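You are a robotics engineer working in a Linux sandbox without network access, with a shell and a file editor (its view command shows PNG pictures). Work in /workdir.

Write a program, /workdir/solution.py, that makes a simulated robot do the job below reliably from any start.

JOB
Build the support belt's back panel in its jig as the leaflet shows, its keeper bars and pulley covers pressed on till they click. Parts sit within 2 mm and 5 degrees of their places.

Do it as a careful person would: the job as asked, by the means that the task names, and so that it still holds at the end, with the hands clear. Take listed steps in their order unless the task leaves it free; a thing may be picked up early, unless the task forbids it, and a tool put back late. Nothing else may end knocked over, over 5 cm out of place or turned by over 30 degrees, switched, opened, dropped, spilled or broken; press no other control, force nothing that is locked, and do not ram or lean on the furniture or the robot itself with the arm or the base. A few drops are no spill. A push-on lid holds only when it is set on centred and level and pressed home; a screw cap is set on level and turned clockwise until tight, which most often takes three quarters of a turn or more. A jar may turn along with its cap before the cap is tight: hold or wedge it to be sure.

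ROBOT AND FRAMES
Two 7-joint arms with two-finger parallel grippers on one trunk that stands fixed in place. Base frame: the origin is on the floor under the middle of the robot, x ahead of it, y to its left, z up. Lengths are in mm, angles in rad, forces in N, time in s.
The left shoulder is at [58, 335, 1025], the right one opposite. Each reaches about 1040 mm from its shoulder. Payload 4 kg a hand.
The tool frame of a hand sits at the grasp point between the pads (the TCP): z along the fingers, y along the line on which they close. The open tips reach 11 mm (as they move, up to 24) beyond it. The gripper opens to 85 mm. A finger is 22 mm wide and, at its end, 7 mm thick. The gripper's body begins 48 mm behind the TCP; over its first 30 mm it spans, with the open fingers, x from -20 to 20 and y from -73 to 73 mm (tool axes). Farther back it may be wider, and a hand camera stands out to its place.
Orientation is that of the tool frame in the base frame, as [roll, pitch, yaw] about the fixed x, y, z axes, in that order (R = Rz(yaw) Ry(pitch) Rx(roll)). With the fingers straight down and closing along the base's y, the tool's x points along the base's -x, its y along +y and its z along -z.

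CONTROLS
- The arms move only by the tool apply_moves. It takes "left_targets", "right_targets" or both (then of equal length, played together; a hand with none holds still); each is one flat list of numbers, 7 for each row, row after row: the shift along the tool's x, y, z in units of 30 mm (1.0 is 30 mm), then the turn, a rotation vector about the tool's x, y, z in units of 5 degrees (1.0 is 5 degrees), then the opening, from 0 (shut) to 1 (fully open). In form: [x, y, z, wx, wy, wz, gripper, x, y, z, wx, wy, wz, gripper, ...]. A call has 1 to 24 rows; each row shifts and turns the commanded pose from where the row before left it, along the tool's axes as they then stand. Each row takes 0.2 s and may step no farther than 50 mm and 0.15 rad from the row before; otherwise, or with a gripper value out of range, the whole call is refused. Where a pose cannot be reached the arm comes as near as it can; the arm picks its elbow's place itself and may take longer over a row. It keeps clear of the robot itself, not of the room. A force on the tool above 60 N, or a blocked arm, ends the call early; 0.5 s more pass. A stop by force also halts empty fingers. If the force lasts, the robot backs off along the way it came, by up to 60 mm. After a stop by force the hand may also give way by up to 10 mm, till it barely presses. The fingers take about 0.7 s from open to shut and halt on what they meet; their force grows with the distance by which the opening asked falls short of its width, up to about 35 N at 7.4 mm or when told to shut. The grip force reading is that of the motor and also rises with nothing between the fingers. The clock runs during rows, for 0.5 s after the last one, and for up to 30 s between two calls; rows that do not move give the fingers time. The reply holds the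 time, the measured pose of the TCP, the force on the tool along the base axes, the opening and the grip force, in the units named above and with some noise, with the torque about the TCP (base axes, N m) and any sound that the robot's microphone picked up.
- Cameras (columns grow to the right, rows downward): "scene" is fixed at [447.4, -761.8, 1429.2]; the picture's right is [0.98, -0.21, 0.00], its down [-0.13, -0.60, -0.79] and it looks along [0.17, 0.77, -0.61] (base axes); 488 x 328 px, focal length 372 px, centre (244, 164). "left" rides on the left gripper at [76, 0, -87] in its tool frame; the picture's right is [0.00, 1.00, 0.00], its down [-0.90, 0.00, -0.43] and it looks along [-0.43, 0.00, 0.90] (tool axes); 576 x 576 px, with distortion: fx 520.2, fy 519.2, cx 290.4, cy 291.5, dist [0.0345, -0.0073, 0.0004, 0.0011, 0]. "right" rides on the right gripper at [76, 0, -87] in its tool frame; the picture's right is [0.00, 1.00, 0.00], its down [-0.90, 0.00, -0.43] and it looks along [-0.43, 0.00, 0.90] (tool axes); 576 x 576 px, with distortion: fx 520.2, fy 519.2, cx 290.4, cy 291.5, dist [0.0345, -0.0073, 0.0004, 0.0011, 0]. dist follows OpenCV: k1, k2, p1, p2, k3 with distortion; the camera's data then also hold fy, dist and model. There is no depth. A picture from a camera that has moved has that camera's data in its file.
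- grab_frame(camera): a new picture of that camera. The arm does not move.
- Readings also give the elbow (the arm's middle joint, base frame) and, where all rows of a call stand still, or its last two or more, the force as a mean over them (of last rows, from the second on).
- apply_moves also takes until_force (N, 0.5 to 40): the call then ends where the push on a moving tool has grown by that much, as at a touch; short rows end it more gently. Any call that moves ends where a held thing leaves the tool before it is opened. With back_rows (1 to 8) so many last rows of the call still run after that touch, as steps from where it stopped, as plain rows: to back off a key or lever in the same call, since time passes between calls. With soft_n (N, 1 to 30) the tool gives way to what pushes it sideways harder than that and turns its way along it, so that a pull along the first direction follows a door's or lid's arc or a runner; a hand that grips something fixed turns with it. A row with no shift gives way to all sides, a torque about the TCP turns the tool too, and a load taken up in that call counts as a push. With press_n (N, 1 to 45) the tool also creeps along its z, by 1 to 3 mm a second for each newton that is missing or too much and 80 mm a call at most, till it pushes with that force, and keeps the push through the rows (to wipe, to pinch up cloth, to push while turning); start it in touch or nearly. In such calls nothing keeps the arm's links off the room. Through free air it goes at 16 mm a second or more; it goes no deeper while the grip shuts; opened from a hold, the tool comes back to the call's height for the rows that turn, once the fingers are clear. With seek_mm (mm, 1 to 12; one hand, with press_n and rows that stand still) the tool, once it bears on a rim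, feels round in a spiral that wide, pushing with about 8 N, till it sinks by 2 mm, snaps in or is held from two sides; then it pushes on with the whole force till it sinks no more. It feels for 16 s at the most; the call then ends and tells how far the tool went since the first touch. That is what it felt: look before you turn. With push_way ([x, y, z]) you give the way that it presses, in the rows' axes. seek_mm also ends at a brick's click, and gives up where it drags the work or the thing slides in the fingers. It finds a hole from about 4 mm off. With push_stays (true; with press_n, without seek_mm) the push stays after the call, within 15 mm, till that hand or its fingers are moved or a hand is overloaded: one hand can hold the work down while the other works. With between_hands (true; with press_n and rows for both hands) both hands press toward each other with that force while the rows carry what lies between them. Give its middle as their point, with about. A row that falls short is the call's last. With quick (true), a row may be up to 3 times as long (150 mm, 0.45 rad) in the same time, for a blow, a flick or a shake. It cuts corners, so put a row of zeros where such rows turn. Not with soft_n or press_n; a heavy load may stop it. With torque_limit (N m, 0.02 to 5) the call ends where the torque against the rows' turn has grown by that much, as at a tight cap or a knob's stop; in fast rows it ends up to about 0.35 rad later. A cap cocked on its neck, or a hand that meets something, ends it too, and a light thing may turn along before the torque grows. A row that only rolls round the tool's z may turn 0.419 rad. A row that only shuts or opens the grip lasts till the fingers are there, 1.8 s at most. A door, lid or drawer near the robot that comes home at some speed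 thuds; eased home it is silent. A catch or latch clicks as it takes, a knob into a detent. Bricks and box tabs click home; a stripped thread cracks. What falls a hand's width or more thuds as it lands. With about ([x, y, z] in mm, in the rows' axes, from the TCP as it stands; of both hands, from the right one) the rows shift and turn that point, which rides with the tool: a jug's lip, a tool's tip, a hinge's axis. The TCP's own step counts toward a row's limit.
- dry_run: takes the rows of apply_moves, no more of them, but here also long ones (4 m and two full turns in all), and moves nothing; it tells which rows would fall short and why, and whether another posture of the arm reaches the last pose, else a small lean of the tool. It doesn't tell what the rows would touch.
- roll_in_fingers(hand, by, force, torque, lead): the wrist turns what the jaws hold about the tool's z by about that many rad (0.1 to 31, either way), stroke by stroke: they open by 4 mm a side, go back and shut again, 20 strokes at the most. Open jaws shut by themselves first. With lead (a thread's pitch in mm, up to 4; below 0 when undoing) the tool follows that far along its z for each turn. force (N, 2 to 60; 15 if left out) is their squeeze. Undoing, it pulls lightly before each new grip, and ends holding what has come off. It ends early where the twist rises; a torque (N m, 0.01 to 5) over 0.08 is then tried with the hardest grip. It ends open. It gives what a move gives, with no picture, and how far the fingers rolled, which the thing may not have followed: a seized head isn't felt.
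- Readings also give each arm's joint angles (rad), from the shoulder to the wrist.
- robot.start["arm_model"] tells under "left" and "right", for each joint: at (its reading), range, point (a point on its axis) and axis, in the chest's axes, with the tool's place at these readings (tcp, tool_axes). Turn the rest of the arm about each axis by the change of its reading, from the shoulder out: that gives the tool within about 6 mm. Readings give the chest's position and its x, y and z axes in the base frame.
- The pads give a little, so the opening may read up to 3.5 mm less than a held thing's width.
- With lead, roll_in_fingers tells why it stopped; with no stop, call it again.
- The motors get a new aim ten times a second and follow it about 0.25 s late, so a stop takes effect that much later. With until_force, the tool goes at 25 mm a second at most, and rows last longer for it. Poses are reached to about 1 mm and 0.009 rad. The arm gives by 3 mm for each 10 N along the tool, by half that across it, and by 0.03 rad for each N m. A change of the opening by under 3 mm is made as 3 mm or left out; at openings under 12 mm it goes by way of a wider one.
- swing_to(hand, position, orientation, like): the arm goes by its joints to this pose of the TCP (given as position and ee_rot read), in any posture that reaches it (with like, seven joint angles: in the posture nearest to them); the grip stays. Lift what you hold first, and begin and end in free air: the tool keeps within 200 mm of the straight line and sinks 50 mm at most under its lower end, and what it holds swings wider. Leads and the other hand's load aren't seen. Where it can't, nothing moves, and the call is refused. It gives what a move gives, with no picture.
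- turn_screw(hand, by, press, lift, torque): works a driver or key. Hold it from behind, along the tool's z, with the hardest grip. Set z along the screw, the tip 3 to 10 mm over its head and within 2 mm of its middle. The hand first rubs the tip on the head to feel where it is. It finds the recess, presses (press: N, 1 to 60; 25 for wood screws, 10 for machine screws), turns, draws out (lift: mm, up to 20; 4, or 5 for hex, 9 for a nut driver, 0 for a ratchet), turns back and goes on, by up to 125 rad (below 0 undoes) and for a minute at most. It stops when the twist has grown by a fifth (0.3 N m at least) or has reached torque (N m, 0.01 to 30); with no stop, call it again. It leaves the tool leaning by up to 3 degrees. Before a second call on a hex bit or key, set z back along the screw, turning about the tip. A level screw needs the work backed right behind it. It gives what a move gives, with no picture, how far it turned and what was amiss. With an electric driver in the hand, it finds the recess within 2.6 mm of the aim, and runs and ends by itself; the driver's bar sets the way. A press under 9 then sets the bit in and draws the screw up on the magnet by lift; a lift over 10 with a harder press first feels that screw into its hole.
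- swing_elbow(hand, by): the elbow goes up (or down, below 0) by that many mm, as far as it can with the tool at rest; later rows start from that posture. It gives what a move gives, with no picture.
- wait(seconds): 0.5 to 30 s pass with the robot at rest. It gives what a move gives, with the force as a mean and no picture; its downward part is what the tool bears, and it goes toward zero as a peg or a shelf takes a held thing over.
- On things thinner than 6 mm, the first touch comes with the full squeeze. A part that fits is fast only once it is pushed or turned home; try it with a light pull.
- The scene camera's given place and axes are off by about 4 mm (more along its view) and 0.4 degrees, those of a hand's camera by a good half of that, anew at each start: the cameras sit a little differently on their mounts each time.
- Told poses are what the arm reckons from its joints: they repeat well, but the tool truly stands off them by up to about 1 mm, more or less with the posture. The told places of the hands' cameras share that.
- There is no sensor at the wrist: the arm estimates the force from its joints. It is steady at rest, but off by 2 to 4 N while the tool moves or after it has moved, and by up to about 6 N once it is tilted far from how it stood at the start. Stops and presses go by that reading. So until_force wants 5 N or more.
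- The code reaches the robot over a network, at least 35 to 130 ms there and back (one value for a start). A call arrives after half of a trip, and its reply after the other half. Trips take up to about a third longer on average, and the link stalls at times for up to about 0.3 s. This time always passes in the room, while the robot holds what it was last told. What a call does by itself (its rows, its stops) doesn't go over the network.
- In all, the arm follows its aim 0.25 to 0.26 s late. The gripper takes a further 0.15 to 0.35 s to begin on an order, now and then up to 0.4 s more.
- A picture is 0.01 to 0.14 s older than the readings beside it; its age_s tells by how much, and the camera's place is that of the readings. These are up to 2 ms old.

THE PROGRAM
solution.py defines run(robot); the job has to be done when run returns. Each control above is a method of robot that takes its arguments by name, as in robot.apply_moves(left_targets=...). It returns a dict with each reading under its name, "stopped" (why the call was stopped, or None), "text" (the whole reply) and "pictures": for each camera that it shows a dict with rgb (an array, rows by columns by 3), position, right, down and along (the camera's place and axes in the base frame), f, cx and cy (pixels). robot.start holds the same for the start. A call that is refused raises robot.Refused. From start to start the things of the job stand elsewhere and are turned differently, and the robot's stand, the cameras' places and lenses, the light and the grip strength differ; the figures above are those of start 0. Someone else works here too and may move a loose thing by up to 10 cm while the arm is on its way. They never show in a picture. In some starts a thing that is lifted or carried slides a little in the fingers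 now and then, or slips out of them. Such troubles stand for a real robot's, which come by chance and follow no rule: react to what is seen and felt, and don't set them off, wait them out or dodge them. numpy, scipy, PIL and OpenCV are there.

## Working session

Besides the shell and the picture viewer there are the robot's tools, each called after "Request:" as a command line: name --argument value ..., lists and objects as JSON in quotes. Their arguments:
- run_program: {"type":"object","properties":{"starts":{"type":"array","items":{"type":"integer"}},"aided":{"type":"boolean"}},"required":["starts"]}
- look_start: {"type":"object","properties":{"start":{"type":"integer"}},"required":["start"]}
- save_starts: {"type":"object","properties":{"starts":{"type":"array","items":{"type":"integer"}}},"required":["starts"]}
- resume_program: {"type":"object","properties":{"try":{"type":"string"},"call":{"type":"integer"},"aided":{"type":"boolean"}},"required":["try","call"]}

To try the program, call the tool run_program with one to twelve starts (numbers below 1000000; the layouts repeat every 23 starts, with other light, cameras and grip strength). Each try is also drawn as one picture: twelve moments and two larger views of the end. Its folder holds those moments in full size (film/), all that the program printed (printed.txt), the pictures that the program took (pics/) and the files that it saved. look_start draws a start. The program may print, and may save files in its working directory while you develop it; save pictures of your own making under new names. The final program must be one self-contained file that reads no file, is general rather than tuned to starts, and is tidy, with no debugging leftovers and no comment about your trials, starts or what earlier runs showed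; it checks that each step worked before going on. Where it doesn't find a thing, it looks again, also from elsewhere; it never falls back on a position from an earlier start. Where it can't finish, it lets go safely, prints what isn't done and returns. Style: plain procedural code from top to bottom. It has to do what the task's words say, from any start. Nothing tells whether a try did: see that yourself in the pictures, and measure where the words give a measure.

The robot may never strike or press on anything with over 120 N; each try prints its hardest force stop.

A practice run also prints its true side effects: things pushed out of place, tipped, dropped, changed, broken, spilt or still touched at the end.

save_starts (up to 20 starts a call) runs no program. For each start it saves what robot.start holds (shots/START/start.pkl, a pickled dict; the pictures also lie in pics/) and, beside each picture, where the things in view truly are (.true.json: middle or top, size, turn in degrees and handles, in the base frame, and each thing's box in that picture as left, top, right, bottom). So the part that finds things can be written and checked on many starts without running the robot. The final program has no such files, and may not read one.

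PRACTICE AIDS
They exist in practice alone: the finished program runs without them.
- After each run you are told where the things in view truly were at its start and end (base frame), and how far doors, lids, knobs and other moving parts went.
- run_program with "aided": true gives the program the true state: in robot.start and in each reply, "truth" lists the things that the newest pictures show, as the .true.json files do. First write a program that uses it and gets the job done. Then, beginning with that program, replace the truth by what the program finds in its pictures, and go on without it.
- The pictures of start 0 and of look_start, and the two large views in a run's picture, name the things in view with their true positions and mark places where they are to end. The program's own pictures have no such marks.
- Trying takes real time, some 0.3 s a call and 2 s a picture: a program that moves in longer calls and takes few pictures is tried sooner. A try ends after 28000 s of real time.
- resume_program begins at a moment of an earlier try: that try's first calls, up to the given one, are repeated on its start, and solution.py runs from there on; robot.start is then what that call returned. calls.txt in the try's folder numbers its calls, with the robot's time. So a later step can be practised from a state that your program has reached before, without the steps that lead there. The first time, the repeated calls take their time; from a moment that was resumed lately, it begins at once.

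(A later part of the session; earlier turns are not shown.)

View /workdir/pics/a.png

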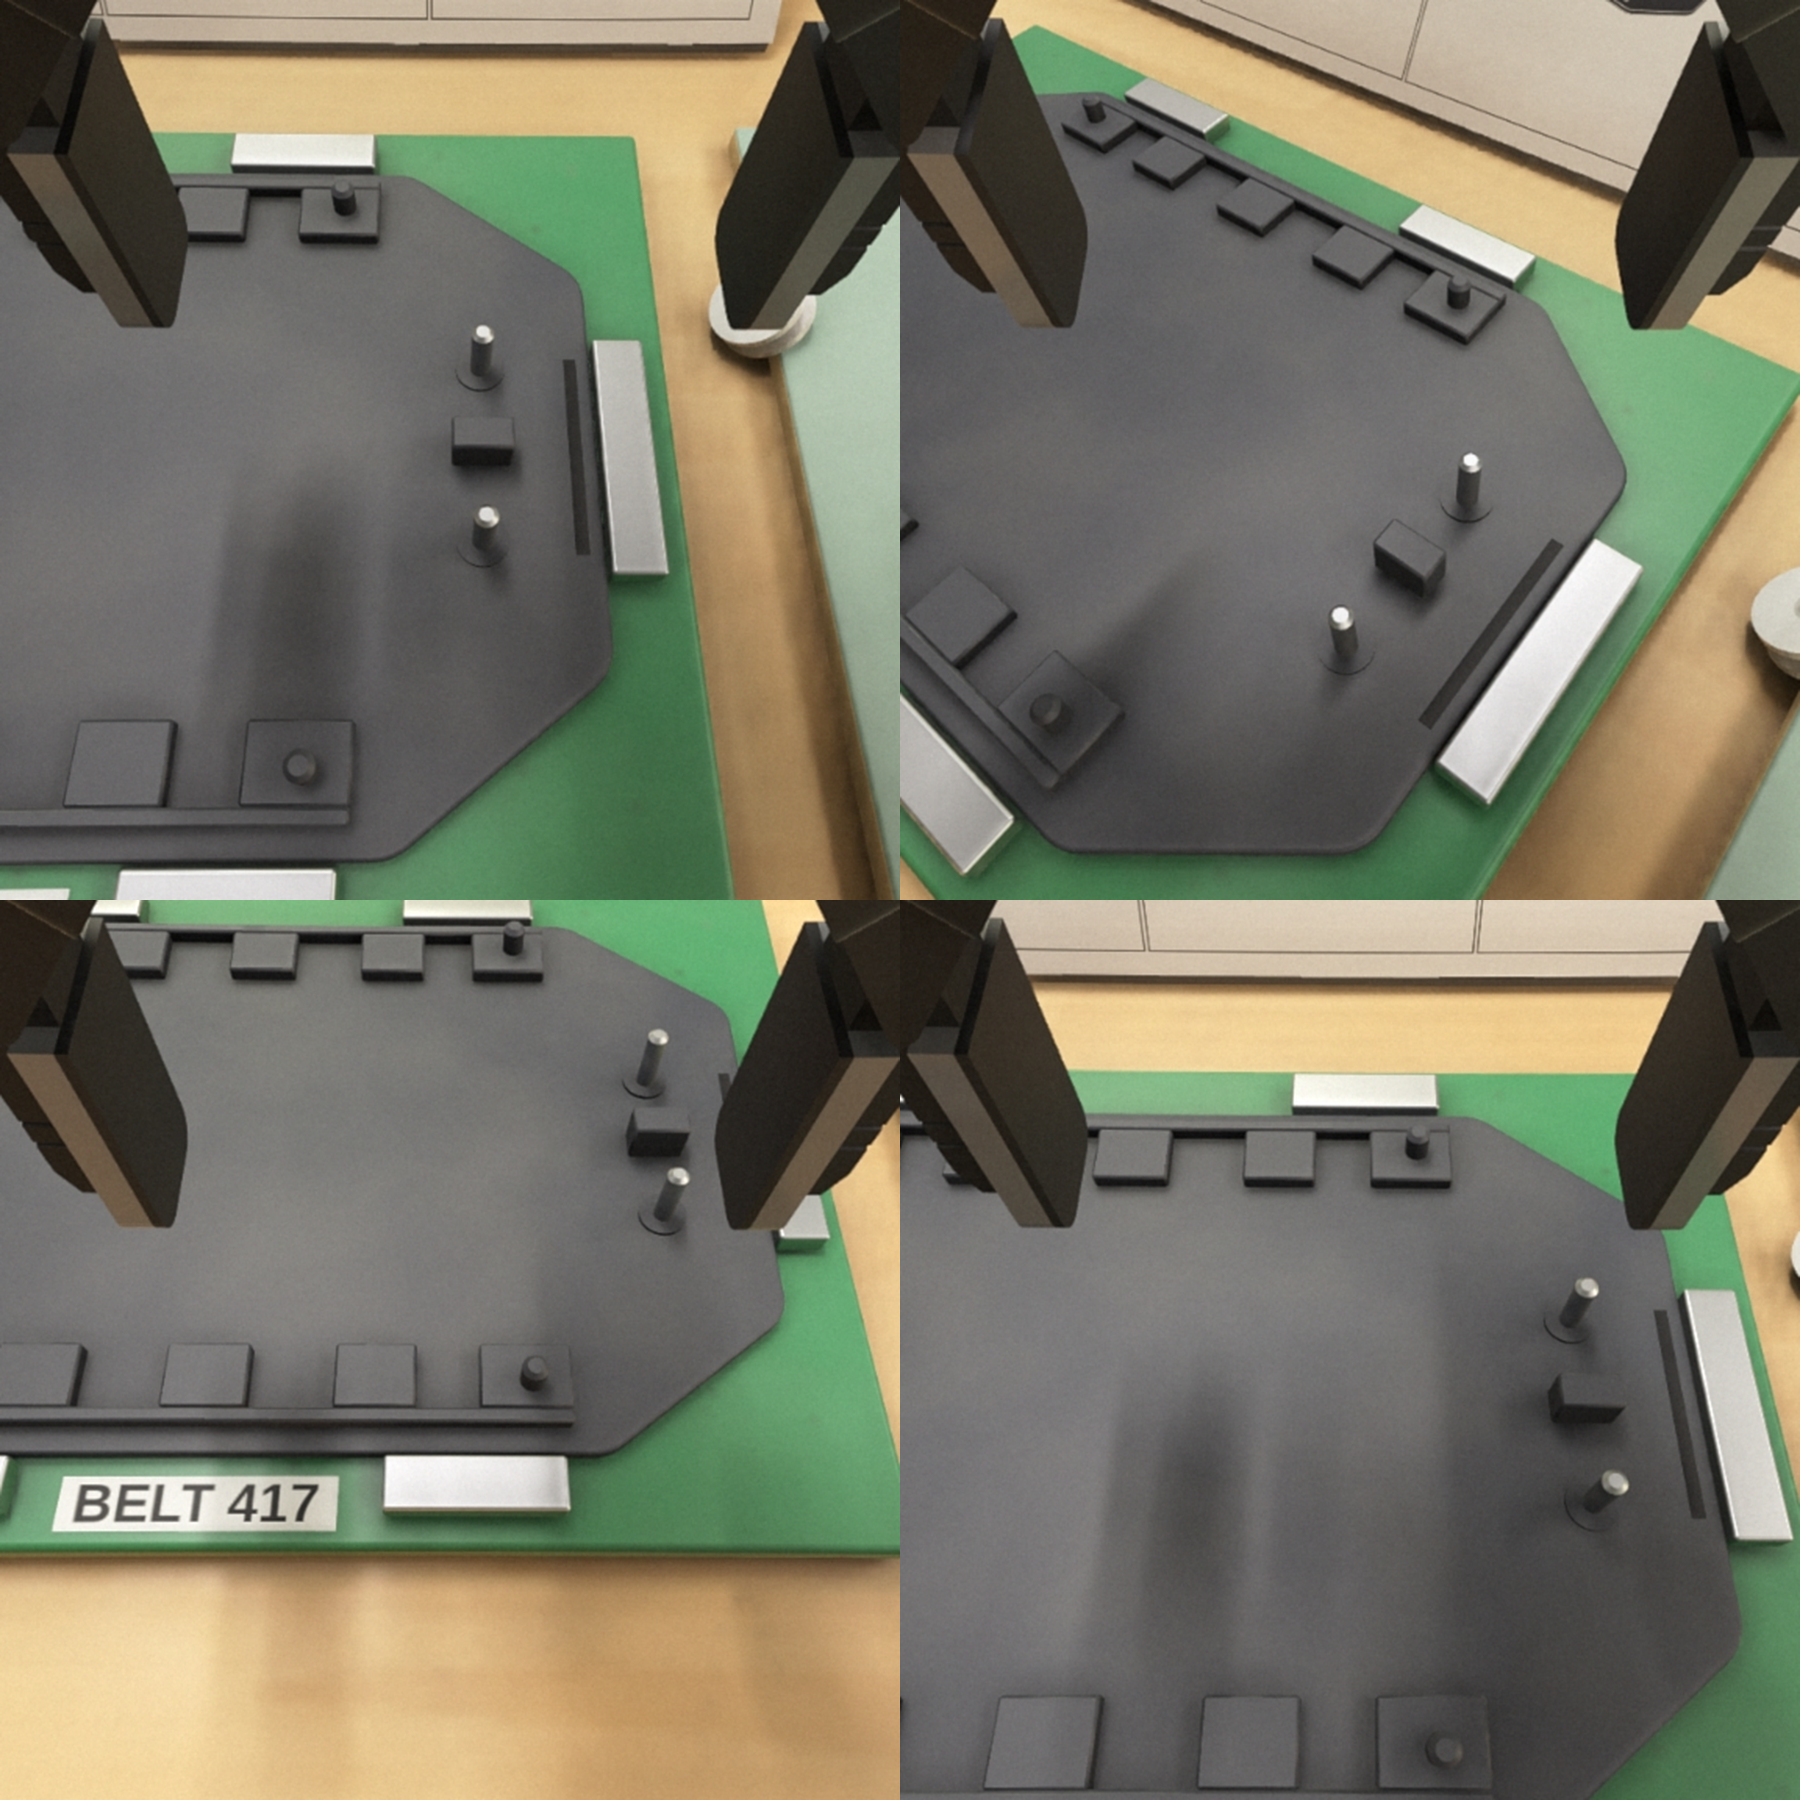

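View /workdir/pics/b.png

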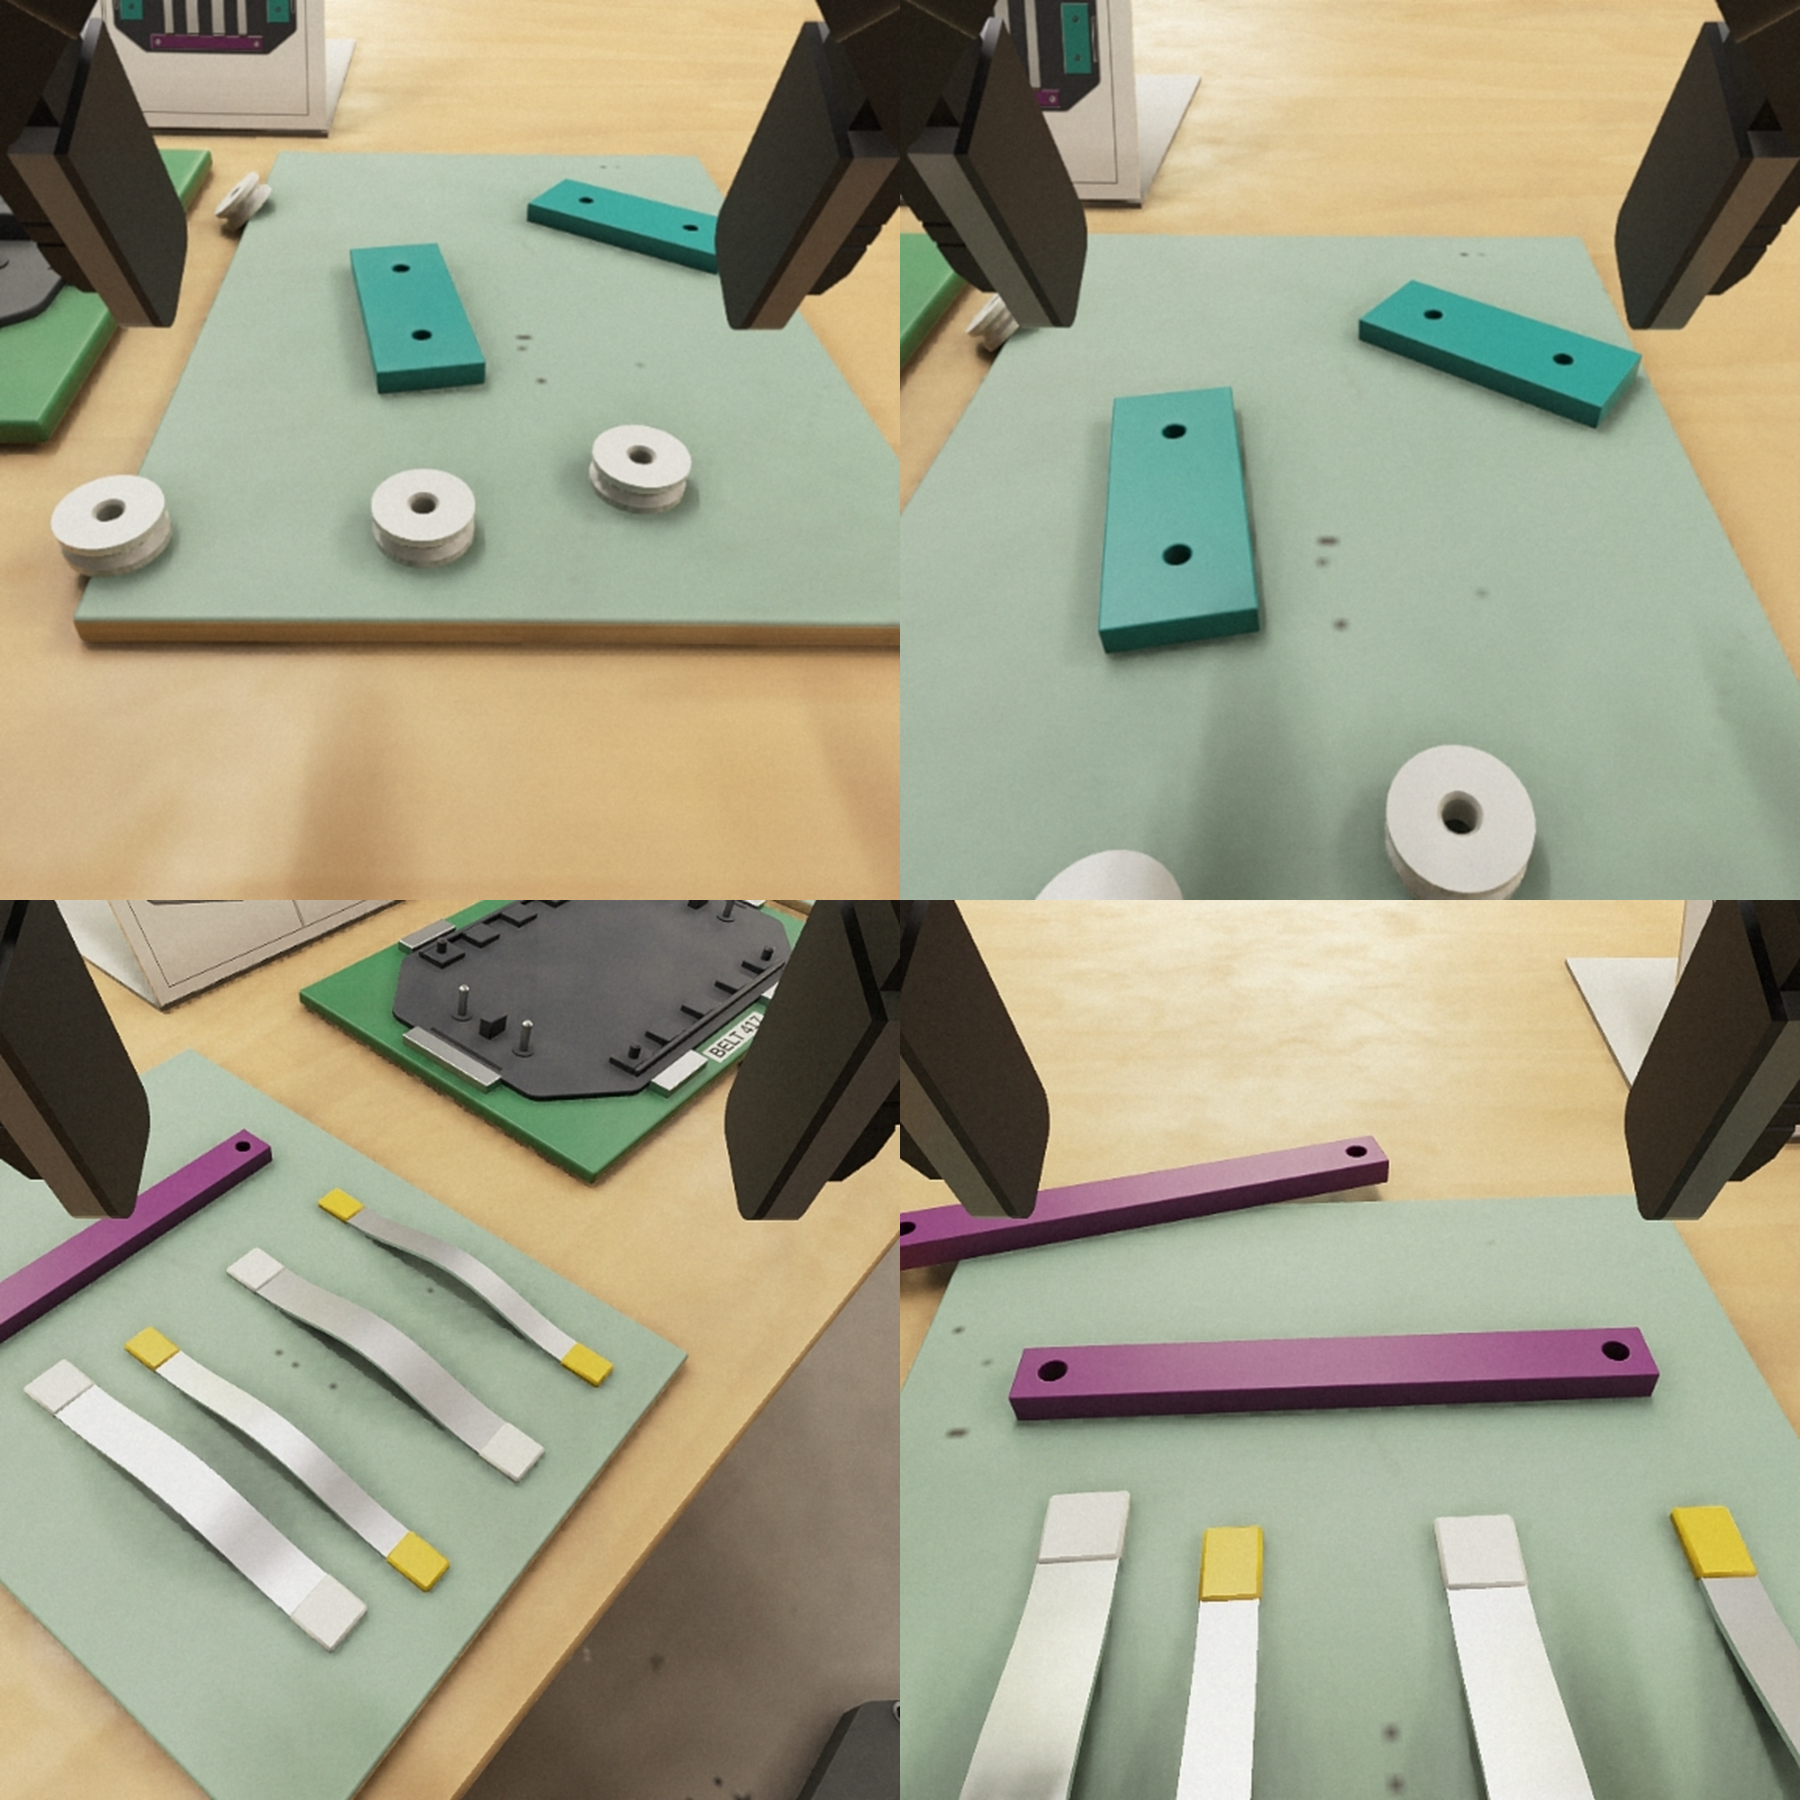

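```bash
cd /workdir; cat > dev/lib.py <<'EOF'
import numpy as np, cv2, pickle, json
from PIL import Image
def project(p,P):
    P=np.asarray(P,float); d=P-p['position']
    z=d@p['along']; x=d@p['right']/z; y=d@p['down']/z
    k1,k2,p1,p2,k3=p.get('dist',np.zeros(5))
    r2=x*x+y*y; s=1+k1*r2+k2*r2*r2+k3*r2**3
    xd=x*s+2*p1*x*y+p2*(r2+2*x*x); yd=y*s+p1*(r2+2*y*y)+2*p2*x*y
    return np.stack([p['f']*xd+p['cx'],p.get('fy',p['f'])*yd+p['cy']],-1)
def ray(p,uv):
    uv=np.asarray(uv,float)
    K=np.array([[p['f'],0,p['cx']],[0,p.get('fy',p['f']),p['cy']],[0,0,1]])
    n=cv2.undistortPoints(uv.reshape(-1,1,2),K,np.asarray(p.get('dist',np.zeros(5)),float)).reshape(uv.shape)
    return n[...,:1]*p['right']+n[...,1:]*p['down']+p['along']
def onplane(p,uv,z):
    d=ray(p,uv); return p['position']+d*((z-p['position'][2])/d[...,2:])
def ortho(p,c,z,hx,hy,s):
    xs=c[0]+hx-np.arange(int(2*hx*s))/s; ys=c[1]+hy-np.arange(int(2*hy*s))/s
    X,Y=np.meshgrid(xs,ys,indexing='ij')
    uv=project(p,np.stack([X,Y,np.full_like(X,z)],-1)).astype(np.float32)
    return cv2.remap(p['rgb'],uv[...,0],uv[...,1],cv2.INTER_CUBIC)
def tri(obs):
    A=np.zeros((3,3));b=np.zeros(3)
    for p,uv in obs:
        d=ray(p,uv);d/=np.linalg.norm(d);M=np.eye(3)-np.outer(d,d);A+=M;b+=M@p['position']
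    X=np.linalg.solve(A,b)
    return X,[np.round(project(p,X)-uv,1) for p,uv in obs]
def loadpic(path):
    p=json.load(open(path[:-4]+'.json')); p={k:(np.array(v) if isinstance(v,list) else v) for k,v in p.items()}
    p['rgb']=np.array(Image.open(path).convert('RGB')); return p
EOF
cat > dev/m1.py <<'EOF'
from lib import *
P=pickle.load(open('../runs/004_start0/views.pkl','rb'))
def U(x,y,s): return np.array([575.5-(x+.5)/s+0.0,575.5-(y+.5)/s+0.0])
s2=2; s9=900/576
for name,o in {
 'pinRF':[('jig2',1023,465,s2),('jigR',483,333,s9),('jigRside',570,461,s9),('jigN',658,137,s9),('jigF',687,386,s9)],
 'pinRN':[('jig2',1059,634,s2),('jigR',488,515,s9),('jigRside',441,616,s9),('jigN',679,276,s9),('jigF',716,582,s9)],
 'postRF':[('jig2',849,325,s2),('jigR',344,189,s9),('jigRside',559,286,s9),('jigN',514,30,s9),('jigF',518,234,s9)],
 'postRN':[('jig2',922,852,s2),('jigR',299,766,s9),('jigRside',146,709,s9),('jigN',535,468,s9),('jigF',545,851,s9)],
 'blockRF_nearleft':[('jig2',802,362,s2),('jigR',299,233,s9),('jigRside',505,303,s9),('jigN',473,70,s9),('jigF',472,278,s9)],
 'blockRF_nearright':[('jig2',880,363,s2),('jigR',379,234,s9),('jigRside',569,335,s9),('jigN',543,71,s9),('jigF',551,279,s9)],
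 'baseRF':[('jig2',1000,496,s2),('jigR',479,371,s9),('jigRside',566,501,s9),('jigN',643,182,s9),('jigF',667,421,s9)],
 'midblock':[('jigR',452,418,s9),('jigRside',494,520,s9),('jigN',634,209,s9),('jigF',657,474,s9)],
 'midblock2':[('jigR',514,448,s9),('jigRside',526,576,s9),('jigN',689,228,s9),('jigF',724,508,s9)],
 'stopR':[('jigR',593,341,s9),('jigRside',696,540,s9),('jigF',785,391,s9)],
 'stopR2':[('jigR',667,573,s9),('jigRside',588,802,s9),('jigF',892,640,s9)],
 'stopFR':[('jig2',860,294,s2),('jigR',375,166,s9),('jigRside',621,276,s9),('jigF',538,207,s9)],
 'jigcorner':[('jigR',634,138,s9),('jigRside',900,374,s9)],
}.items():
    X,r=tri([(P[k],U(x,y,s)) for k,x,y,s in o]); print(name,np.round(X-[720,5,0],1),*r)
im=ortho(P['jig2'],(720,5),757,115,165,5.5)
for v in range(-160,161,10): cv2.line(im,(int((165-v)*5.5),0),(int((165-v)*5.5),30 if v%50 else 2000),(255,0,0),1)
for v in range(-110,111,10): cv2.line(im,(0,int((115-v)*5.5)),(30 if v%50 else 2000,int((115-v)*5.5)),(255,0,0),1)
Image.fromarray(im).save('../pics/a.png')
EOF
cd dev; python3 m1.py
```

```text
pinRF [  22.2 -109.4  765.3] [-0.8  0. ] [ 2.9 -0.9] [-2.5 -1.7] [0.3 2.4] [ 0.2 -1.4]
pinRN [ -21.  -109.4  765.1] [-1.   0.5] [ 3.4 -1. ] [-2.3 -3.3] [0.6 2.4] [ 0.3 -0.9]
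postRF [ 69.3 -75.2 758.8] [-1.3  0.2] [ 2.9 -1.8] [-2.8  0.7] [0.4 1. ] [ 0.3 -1.3]
postRN [-67.1 -74.5 758.8] [-1.1  1. ] [ 3.  -0.9] [-1.2 -3.9] [0.7 1.6] [ 1.2 -0.2]
blockRF_nearleft [ 61.6 -63.5 751.9] [-1.4 -1.2] [ 2.2 -0.3] [-2.4 -0. ] [0.5 1. ] [ 1.2 -0.2]
blockRF_nearright [ 61.2 -83.8 752.2] [-0.7 -1. ] [ 3.  -0.3] [-2.3 -1.1] [0.2 1.6] [ 0.  -0.1]
baseRF [  22.  -109.3  749.5] [ 0.3 -1. ] [ 2.2 -0.2] [-2.  -0.5] [-0.2  1.8] [-0.7 -0.9]
midblock [   4.1 -102.7  759.2] [ 2.1 -0.6] [-1.8 -1.5] [0.6 2. ] [-0.9 -1.4]
midblock2 [  -3.2 -115.7  759.9] [3.3 0.4] [-0.8 -3.2] [-0.2  1. ] [-1.2  0.6]
stopR [  28.7 -136.9  752.4] [ 1.9 -0.1] [-1.1 -0.1] [-1.3 -0.3]
stopR2 [ -28.9 -147.4  753.3] [2.8 0.6] [-0.7 -1.9] [-1.8  0.3]
stopFR [ 87.2 -82.1 749.8] [-0.7  0.2] [2.  0.9] [-0.1 -2.4] [-0.1  1. ]
jigcorner [  89.9 -152.5  756.9] [0.  0.3] [ 0.2 -0.4]
```

View /workdir/pics/a.png

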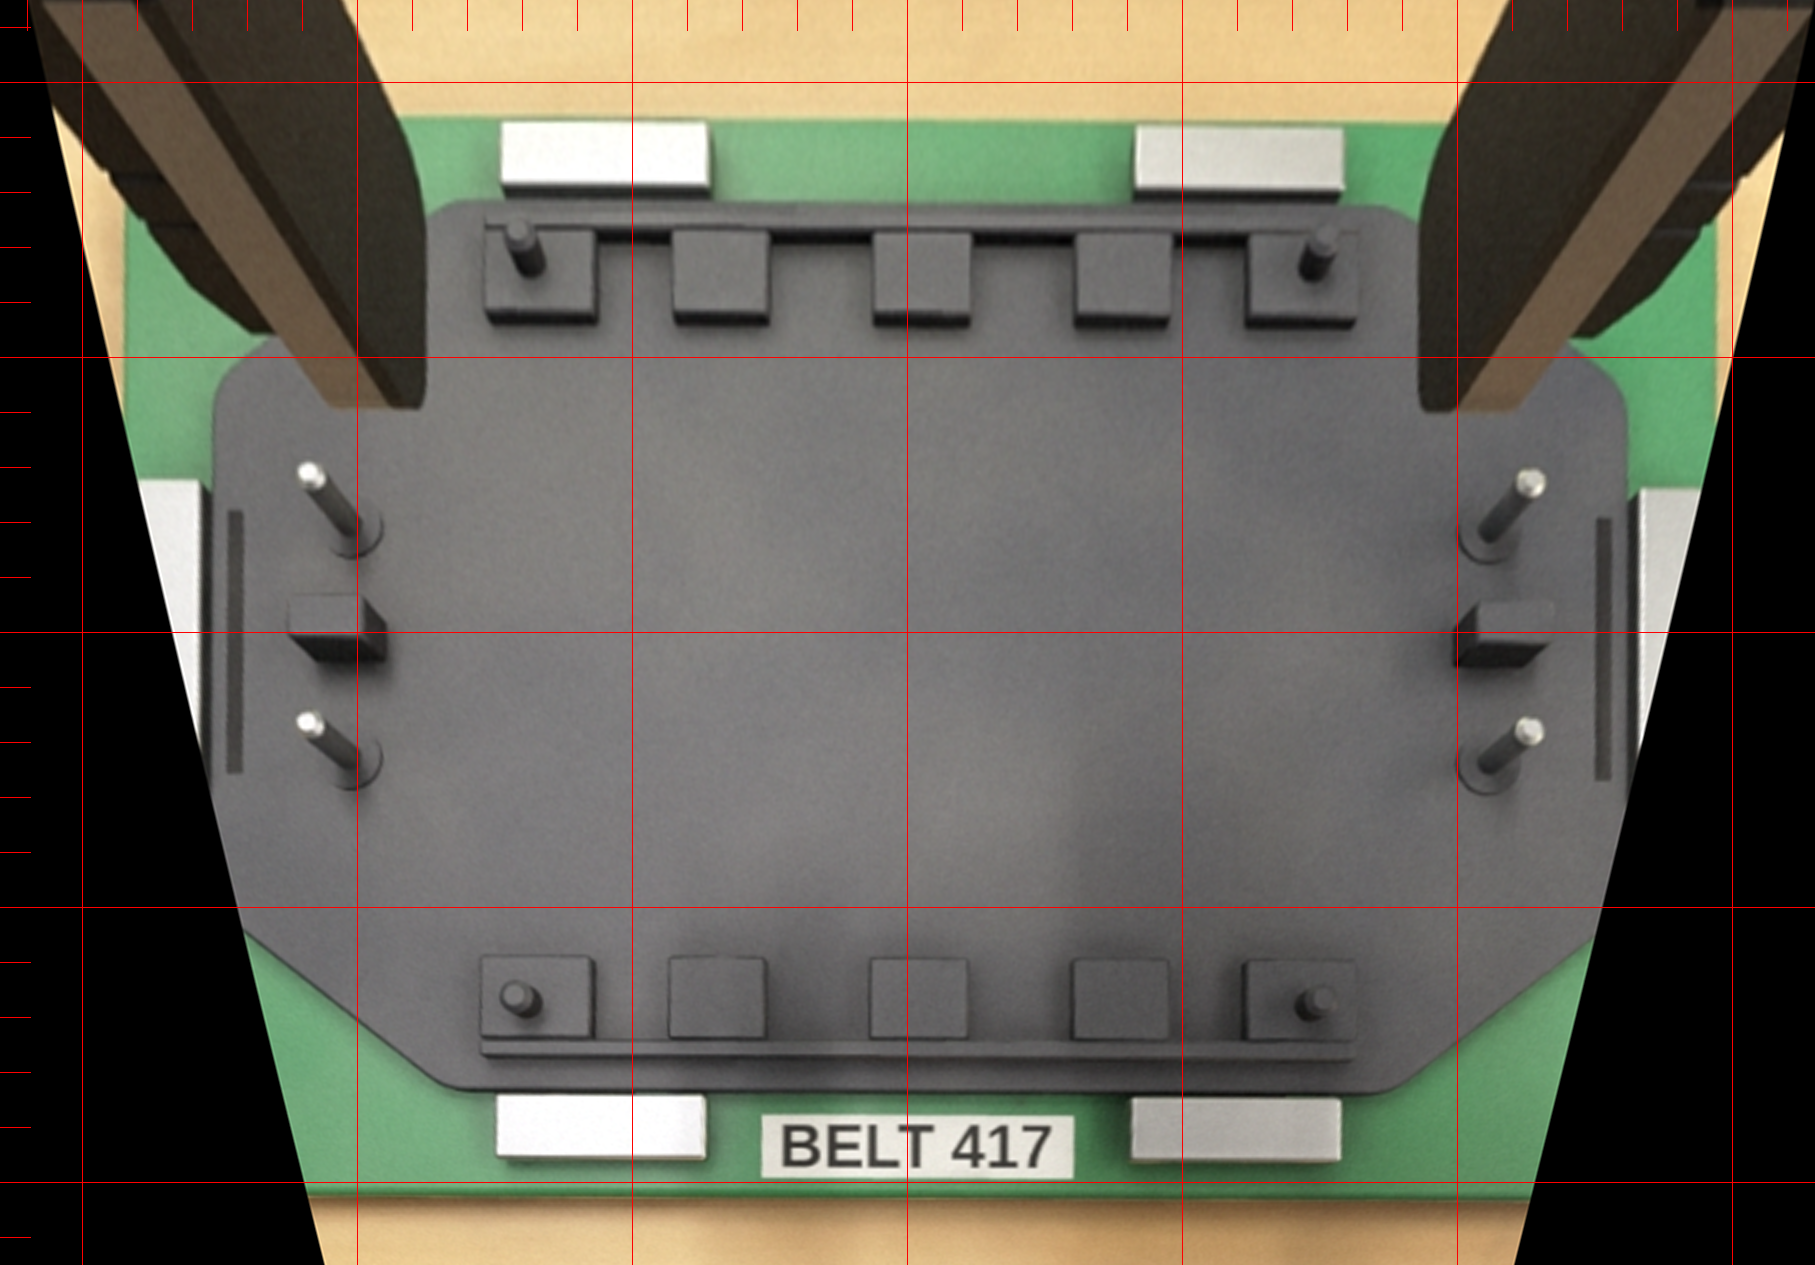

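```bash
cd /workdir; python3 -c "
import json
for i in (0,5,9,11,19):
  for c in ('left','right','scene'):
    for k in json.load(open(f'shots/{i}/pics/000_{c}.true.json'))['things']:
      if k['name']=='panel jig': print(i,c,k['centre'])
"
cat > dev/base.py <<'EOF'
import numpy as np, pickle
from scipy.spatial.transform import Rotation as Rot
CAM_P=np.array([76.,0,-87]); 
def pose(r,h): return np.array(r[h+'_position'],float), Rot.from_euler('xyz',r[h+'_ee_rot']).as_matrix()
def down(yaw=0,pitch=0,roll=0):
    return Rot.from_euler('z',yaw,degrees=True).as_matrix()@Rot.from_euler('y',-pitch,degrees=True).as_matrix()@Rot.from_euler('x',roll,degrees=True).as_matrix()@np.diag([-1.,1,-1])
S={'pics':{}}
def move(robot,h,p,R,g=1.0,step=40,hold=0,**kw):
    p=np.array(p,float)
    p0,R0=pose(S['r'],h)
    rv=Rot.from_matrix(R0.T@R).as_rotvec()
    n=int(max(1,np.ceil(np.linalg.norm(p-p0)/step),np.ceil(np.linalg.norm(rv)/0.14)))
    rows=[];Rc=R0
    for i in range(n):
        rows.append(list(Rc.T@(p-p0)/n/30)+list(np.degrees(rv/n)/5)+[g]); Rc=Rc@Rot.from_rotvec(rv/n).as_matrix()
    rows+=[[0]*6+[g]]*hold
    for i in range(0,len(rows),24):
        S['r']=robot.apply_moves(**{h+'_targets':[float(v) for r in rows[i:i+24] for v in r]},**kw)
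    rep(h,p,R,'move')
    return S['r']
def rep(h,p,R,tag):
    p1,R1=pose(S['r'],h)
    print(tag,h,np.round(p,1),'err',np.round(p1-p,1),np.round(np.degrees(Rot.from_matrix(R1@R.T).as_rotvec()),2),S['r']['stopped'],S['r']['clock'],'F',S['r'][h+'_force'],'gap',S['r'][h+'_finger_gap'],'q',S['r'][h+'_joint angles'])
def look(robot,h,target,dist,yaw,pitch,name,roll=0,g=1.0):
    R=down(yaw,pitch,roll)
    along=R@np.array([-0.43,0,0.903])
    c=np.array(target,float)-along*dist
    move(robot,h,c-R@CAM_P,R,hold=2,g=g)
    snap(robot,h,name)
def snap(robot,h,name):
    r=robot.grab_frame(camera=h)
    S['pics'][name]=dict(r['pictures'][h]); S['pics'][name]['reading']={k:v for k,v in r.items() if k not in('pictures',)}; S['pics'][name]['last']={k:v for k,v in S['r'].items() if k not in('pictures',)}
EOF
cat dev/base.py - > solution.py <<'EOF'
def run(robot):
    S['r']=robot.start
    move(robot,'left',[500,400,1000.],down(90))
    move(robot,'left',[600,400,950.],down(180,-25))
    move(robot,'right',[500,-400,1000.],down(-90))
    move(robot,'right',[600,-400,950.],down(180,-25))
    print(S['r']['text'])
    for h,s in (('left',1),('right',-1)):
        y0=180-s*20
        for i,(t,d,yaw,pitch) in enumerate([((720,5,755),380,y0,-25),((720,5,755),280,y0,-25),((720,5+s*60,755),200,y0+s*20,-25),((720,5-s*60,755),200,y0,-30),((720,5,755),280,y0-s*60,-20),((700,5+s*50,755),260,y0+s*60,-10),((690,5+s*50,755),260,y0,0),((720,5,755),260,y0,-50)]):
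            look(robot,h,t,d,yaw,pitch,f'{h}{i}')
        look(robot,h,(680,s*320,750),400,180,-25,f'{h}board')
        look(robot,h,(620,s*300,750),220,180,-25,f'{h}board2')
        look(robot,h,(760,s*320,750),220,180,-25,f'{h}board3')
        move(robot,h,[550,s*450,950.],down(180,-25))
    print(list(S['pics']['left0']['reading'].keys()))
    h='right'; R=down(-160,-25); p=np.array([720,-50,830.])
    move(robot,h,p,R)
    for i in range(3):
        S['r']=robot.apply_moves(right_targets=[0,0,0,0,0,0,1]); rep(h,p,R,'zero')
    S['r']=robot.wait(seconds=1); rep(h,p,R,'wait')
    for ax in range(3):
      for d in (0.3,0.3,0.3,0.3,-0.3,-0.3,-0.3,-0.3,2,-2):
        v=np.zeros(3); v[ax]=d; p=p+v
        S['r']=robot.apply_moves(right_targets=list(R.T@v/30)+[0,0,0,1]); rep(h,p,R,'step')
    for i in range(5): move(robot,h,p,R)
    print(robot.dry_run(right_targets=list(R.T@np.array([100,100,0])/30)+[0,0,0,1]))
    print(robot.dry_run(right_targets=list(R.T@np.array([10,10,0])/30)+[0,0,0,1]))
    for g in (1,.8,.6,.4,.3,.2,.1,0):
        move(robot,h,p,R,g=g,hold=3); snap(robot,h,f'g{g}')
    pickle.dump(S['pics'],open('views.pkl','wb'))
EOF
```

```text
(no output)
```

Request:
run_program --starts '[0]'

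```text
start 0: the program ran to its end; ended at 115 s after 108 calls; force stops 0; side effects: none; picture: runs/005_start0/film.png
truly, at the start (base frame, mm): wide stay middle [621.0, 396.0, 755.0], turned -86.0 degrees; wide stay middle [615.0, 310.0, 755.0], turned -87.0 degrees; narrow stay middle [612.0, 364.0, 755.0], turned -87.0 degrees; narrow stay middle [618.0, 258.0, 755.0], turned -87.0 degrees; lace pulley middle [763.0, -177.0, 751.0], turned -161.0 degrees; lace pulley middle [577.0, -254.0, 752.0], turned -136.0 degrees; lace pulley middle [595.0, -308.0, 752.0], turned -139.0 degrees; lace pulley middle [574.0, -183.0, 752.0], turned 64.0 degrees; keeper bar middle [733.0, 345.0, 752.0], turned -87.0 degrees; pulley cover middle [674.0, -248.0, 752.0], turned -79.0 degrees; keeper bar middle [811.0, 409.0, 752.0], turned 109.0 degrees; pulley cover middle [743.0, -334.0, 752.0], turned 145.0 degrees; stay board middle [668.0, 341.0, 744.0], turned -87.0 degrees; pulley board middle [690.0, -280.0, 744.0], turned -90.0 degrees
truly, at the end (base frame, mm): wide stay middle [621.0, 396.0, 755.0], turned -86.0 degrees; wide stay middle [615.0, 310.0, 755.0], turned -87.0 degrees; narrow stay middle [612.0, 364.0, 755.0], turned -87.0 degrees; narrow stay middle [618.0, 258.0, 755.0], turned -87.0 degrees; lace pulley middle [763.0, -177.0, 751.0], turned -161.0 degrees; lace pulley middle [577.0, -254.0, 752.0], turned -136.0 degrees; lace pulley middle [595.0, -308.0, 752.0], turned -139.0 degrees; lace pulley middle [574.0, -183.0, 752.0], turned 64.0 degrees; keeper bar middle [733.0, 345.0, 752.0], turned -87.0 degrees; pulley cover middle [674.0, -248.0, 752.0], turned -79.0 degrees; keeper bar middle [811.0, 409.0, 752.0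], turned 109.0 degrees; pulley cover middle [743.0, -334.0, 752.0], turned 145.0 degrees; back shell middle [720.0, 5.0, 760.0], turned -90.0 degrees; panel jig middle [720.0, 5.0, 748.0], turned -90.0 degrees; leaflet middle [964.0, 12.0, 873.0], turned -90.0 degrees; pulley board middle [690.0, -280.0, 744.0], turned -90.0 degrees
2 q [0.398, 0.894, -0.024, 1.274, 0.087, 0.543, -0.129]
step right [720. -50. 830.] err [ 0.2 -0.4 -2. ] [-0.07  0.3  -0.22] None 99.7 F [0.4, 0.7, -0.7] gap 85.2 q [0.398, 0.897, -0.024, 1.276, 0.087, 0.539, -0.129]
move right [720. -50. 830.] err [ 0.5 -0.1  0.9] [-0.1  -0.26  0.14] None 100.5 F [0.4, -0.2, -1.3] gap 85.2 q [0.398, 0.892, -0.024, 1.283, 0.091, 0.531, -0.126]
move right [720. -50. 830.] err [-0.8 -0.3 -0.4] [0.02 0.33 0.17] None 101.2 F [1.2, 0.4, -0.2] gap 85.2 q [0.394, 0.894, -0.03, 1.278, 0.087, 0.543, -0.122]
move right [720. -50. 830.] err [ 0.4  0.6 -0.8] [-0.05 -0.12 -0.33] None 101.9 F [0.6, 0.4, -0.3] gap 85.2 q [0.405, 0.895, -0.017, 1.281, 0.089, 0.531, -0.138]
move right [720. -50. 830.] err [ 0.2 -0.5  0.8] [-0.04 -0.12  0.19] None 102.7 F [0.0, -0.3, -0.4] gap 85.2 q [0.398, 0.892, -0.024, 1.283, 0.091, 0.531, -0.126]
move right [720. -50. 830.] err [ 0.1 -0.4  0.5] [-0.04 -0.12  0.19] None 103.4 F [0.1, -0.2, -0.4] gap 85.2 q [0.398, 0.892, -0.024, 1.283, 0.091, 0.531, -0.126]
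{'stopped': None, 'text': 'every row is in reach', 'every row is in reach': '', 'pictures': {}}
{'stopped': None, 'text': 'every row is in reach', 'every row is in reach': '', 'pictures': {}}
move right [720. -50. 830.] err [-0.7  0.9 -0.5] [ 0.07  0.35 -0.32] None 104.8 F [0.1, 0.9, 0.2] gap 85.2 q [0.401, 0.895, -0.023, 1.274, 0.086, 0.543, -0.133]
move right [720. -50. 830.] err [ 0.1 -0.5  0. ] [-0.04 -0.12  0.19] None 106.2 F [1.5, -0.5, -1.4] gap 68.4 q [0.398, 0.892, -0.024, 1.283, 0.091, 0.531, -0.126]
move right [720. -50. 830.] err [ 0.1 -0.5  0. ] [-0.04 -0.12  0.19] None 107.6 F [1.5, -0.6, -1.3] gap 51.1 q [0.398, 0.892, -0.024, 1.283, 0.091, 0.531, -0.126]
move right [720. -50. 830.] err [0.4 0.6 0.1] [-0.05 -0.12 -0.33] None 109.0 F [0.7, -0.5, -0.6] gap 34.3 q [0.405, 0.894, -0.017, 1.281, 0.089, 0.532, -0.136]
move right [720. -50. 830.] err [0.  0.1 0. ] [0.01 0.21 0.15] None 110.3 F [0.2, 0.3, -1.0] gap 25.2 q [0.394, 0.894, -0.03, 1.278, 0.089, 0.539, -0.122]
move right [720. -50. 830.] err [ 0.   0.1 -0.1] [0.01 0.21 0.15] None 111.7 F [0.3, 0.4, -1.0] gap 17.3 q [0.394, 0.895, -0.03, 1.278, 0.089, 0.539, -0.122]
move right [720. -50. 830.] err [ 0.1 -0.4  0.2] [-0.1  -0.26 -0.21] None 113.1 F [1.1, 1.4, -1.2] gap 8.4 q [0.403, 0.892, -0.017, 1.288, 0.091, 0.525, -0.134]
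move right [720. -50. 830.] err [-0.1  0.1  0.3] [ 0.45  0.06 -0.25] None 114.5 F [1.0, 0.3, -0.8] gap 0.0 q [0.391, 0.892, -0.031, 1.285, 0.084, 0.529, -0.126]
```

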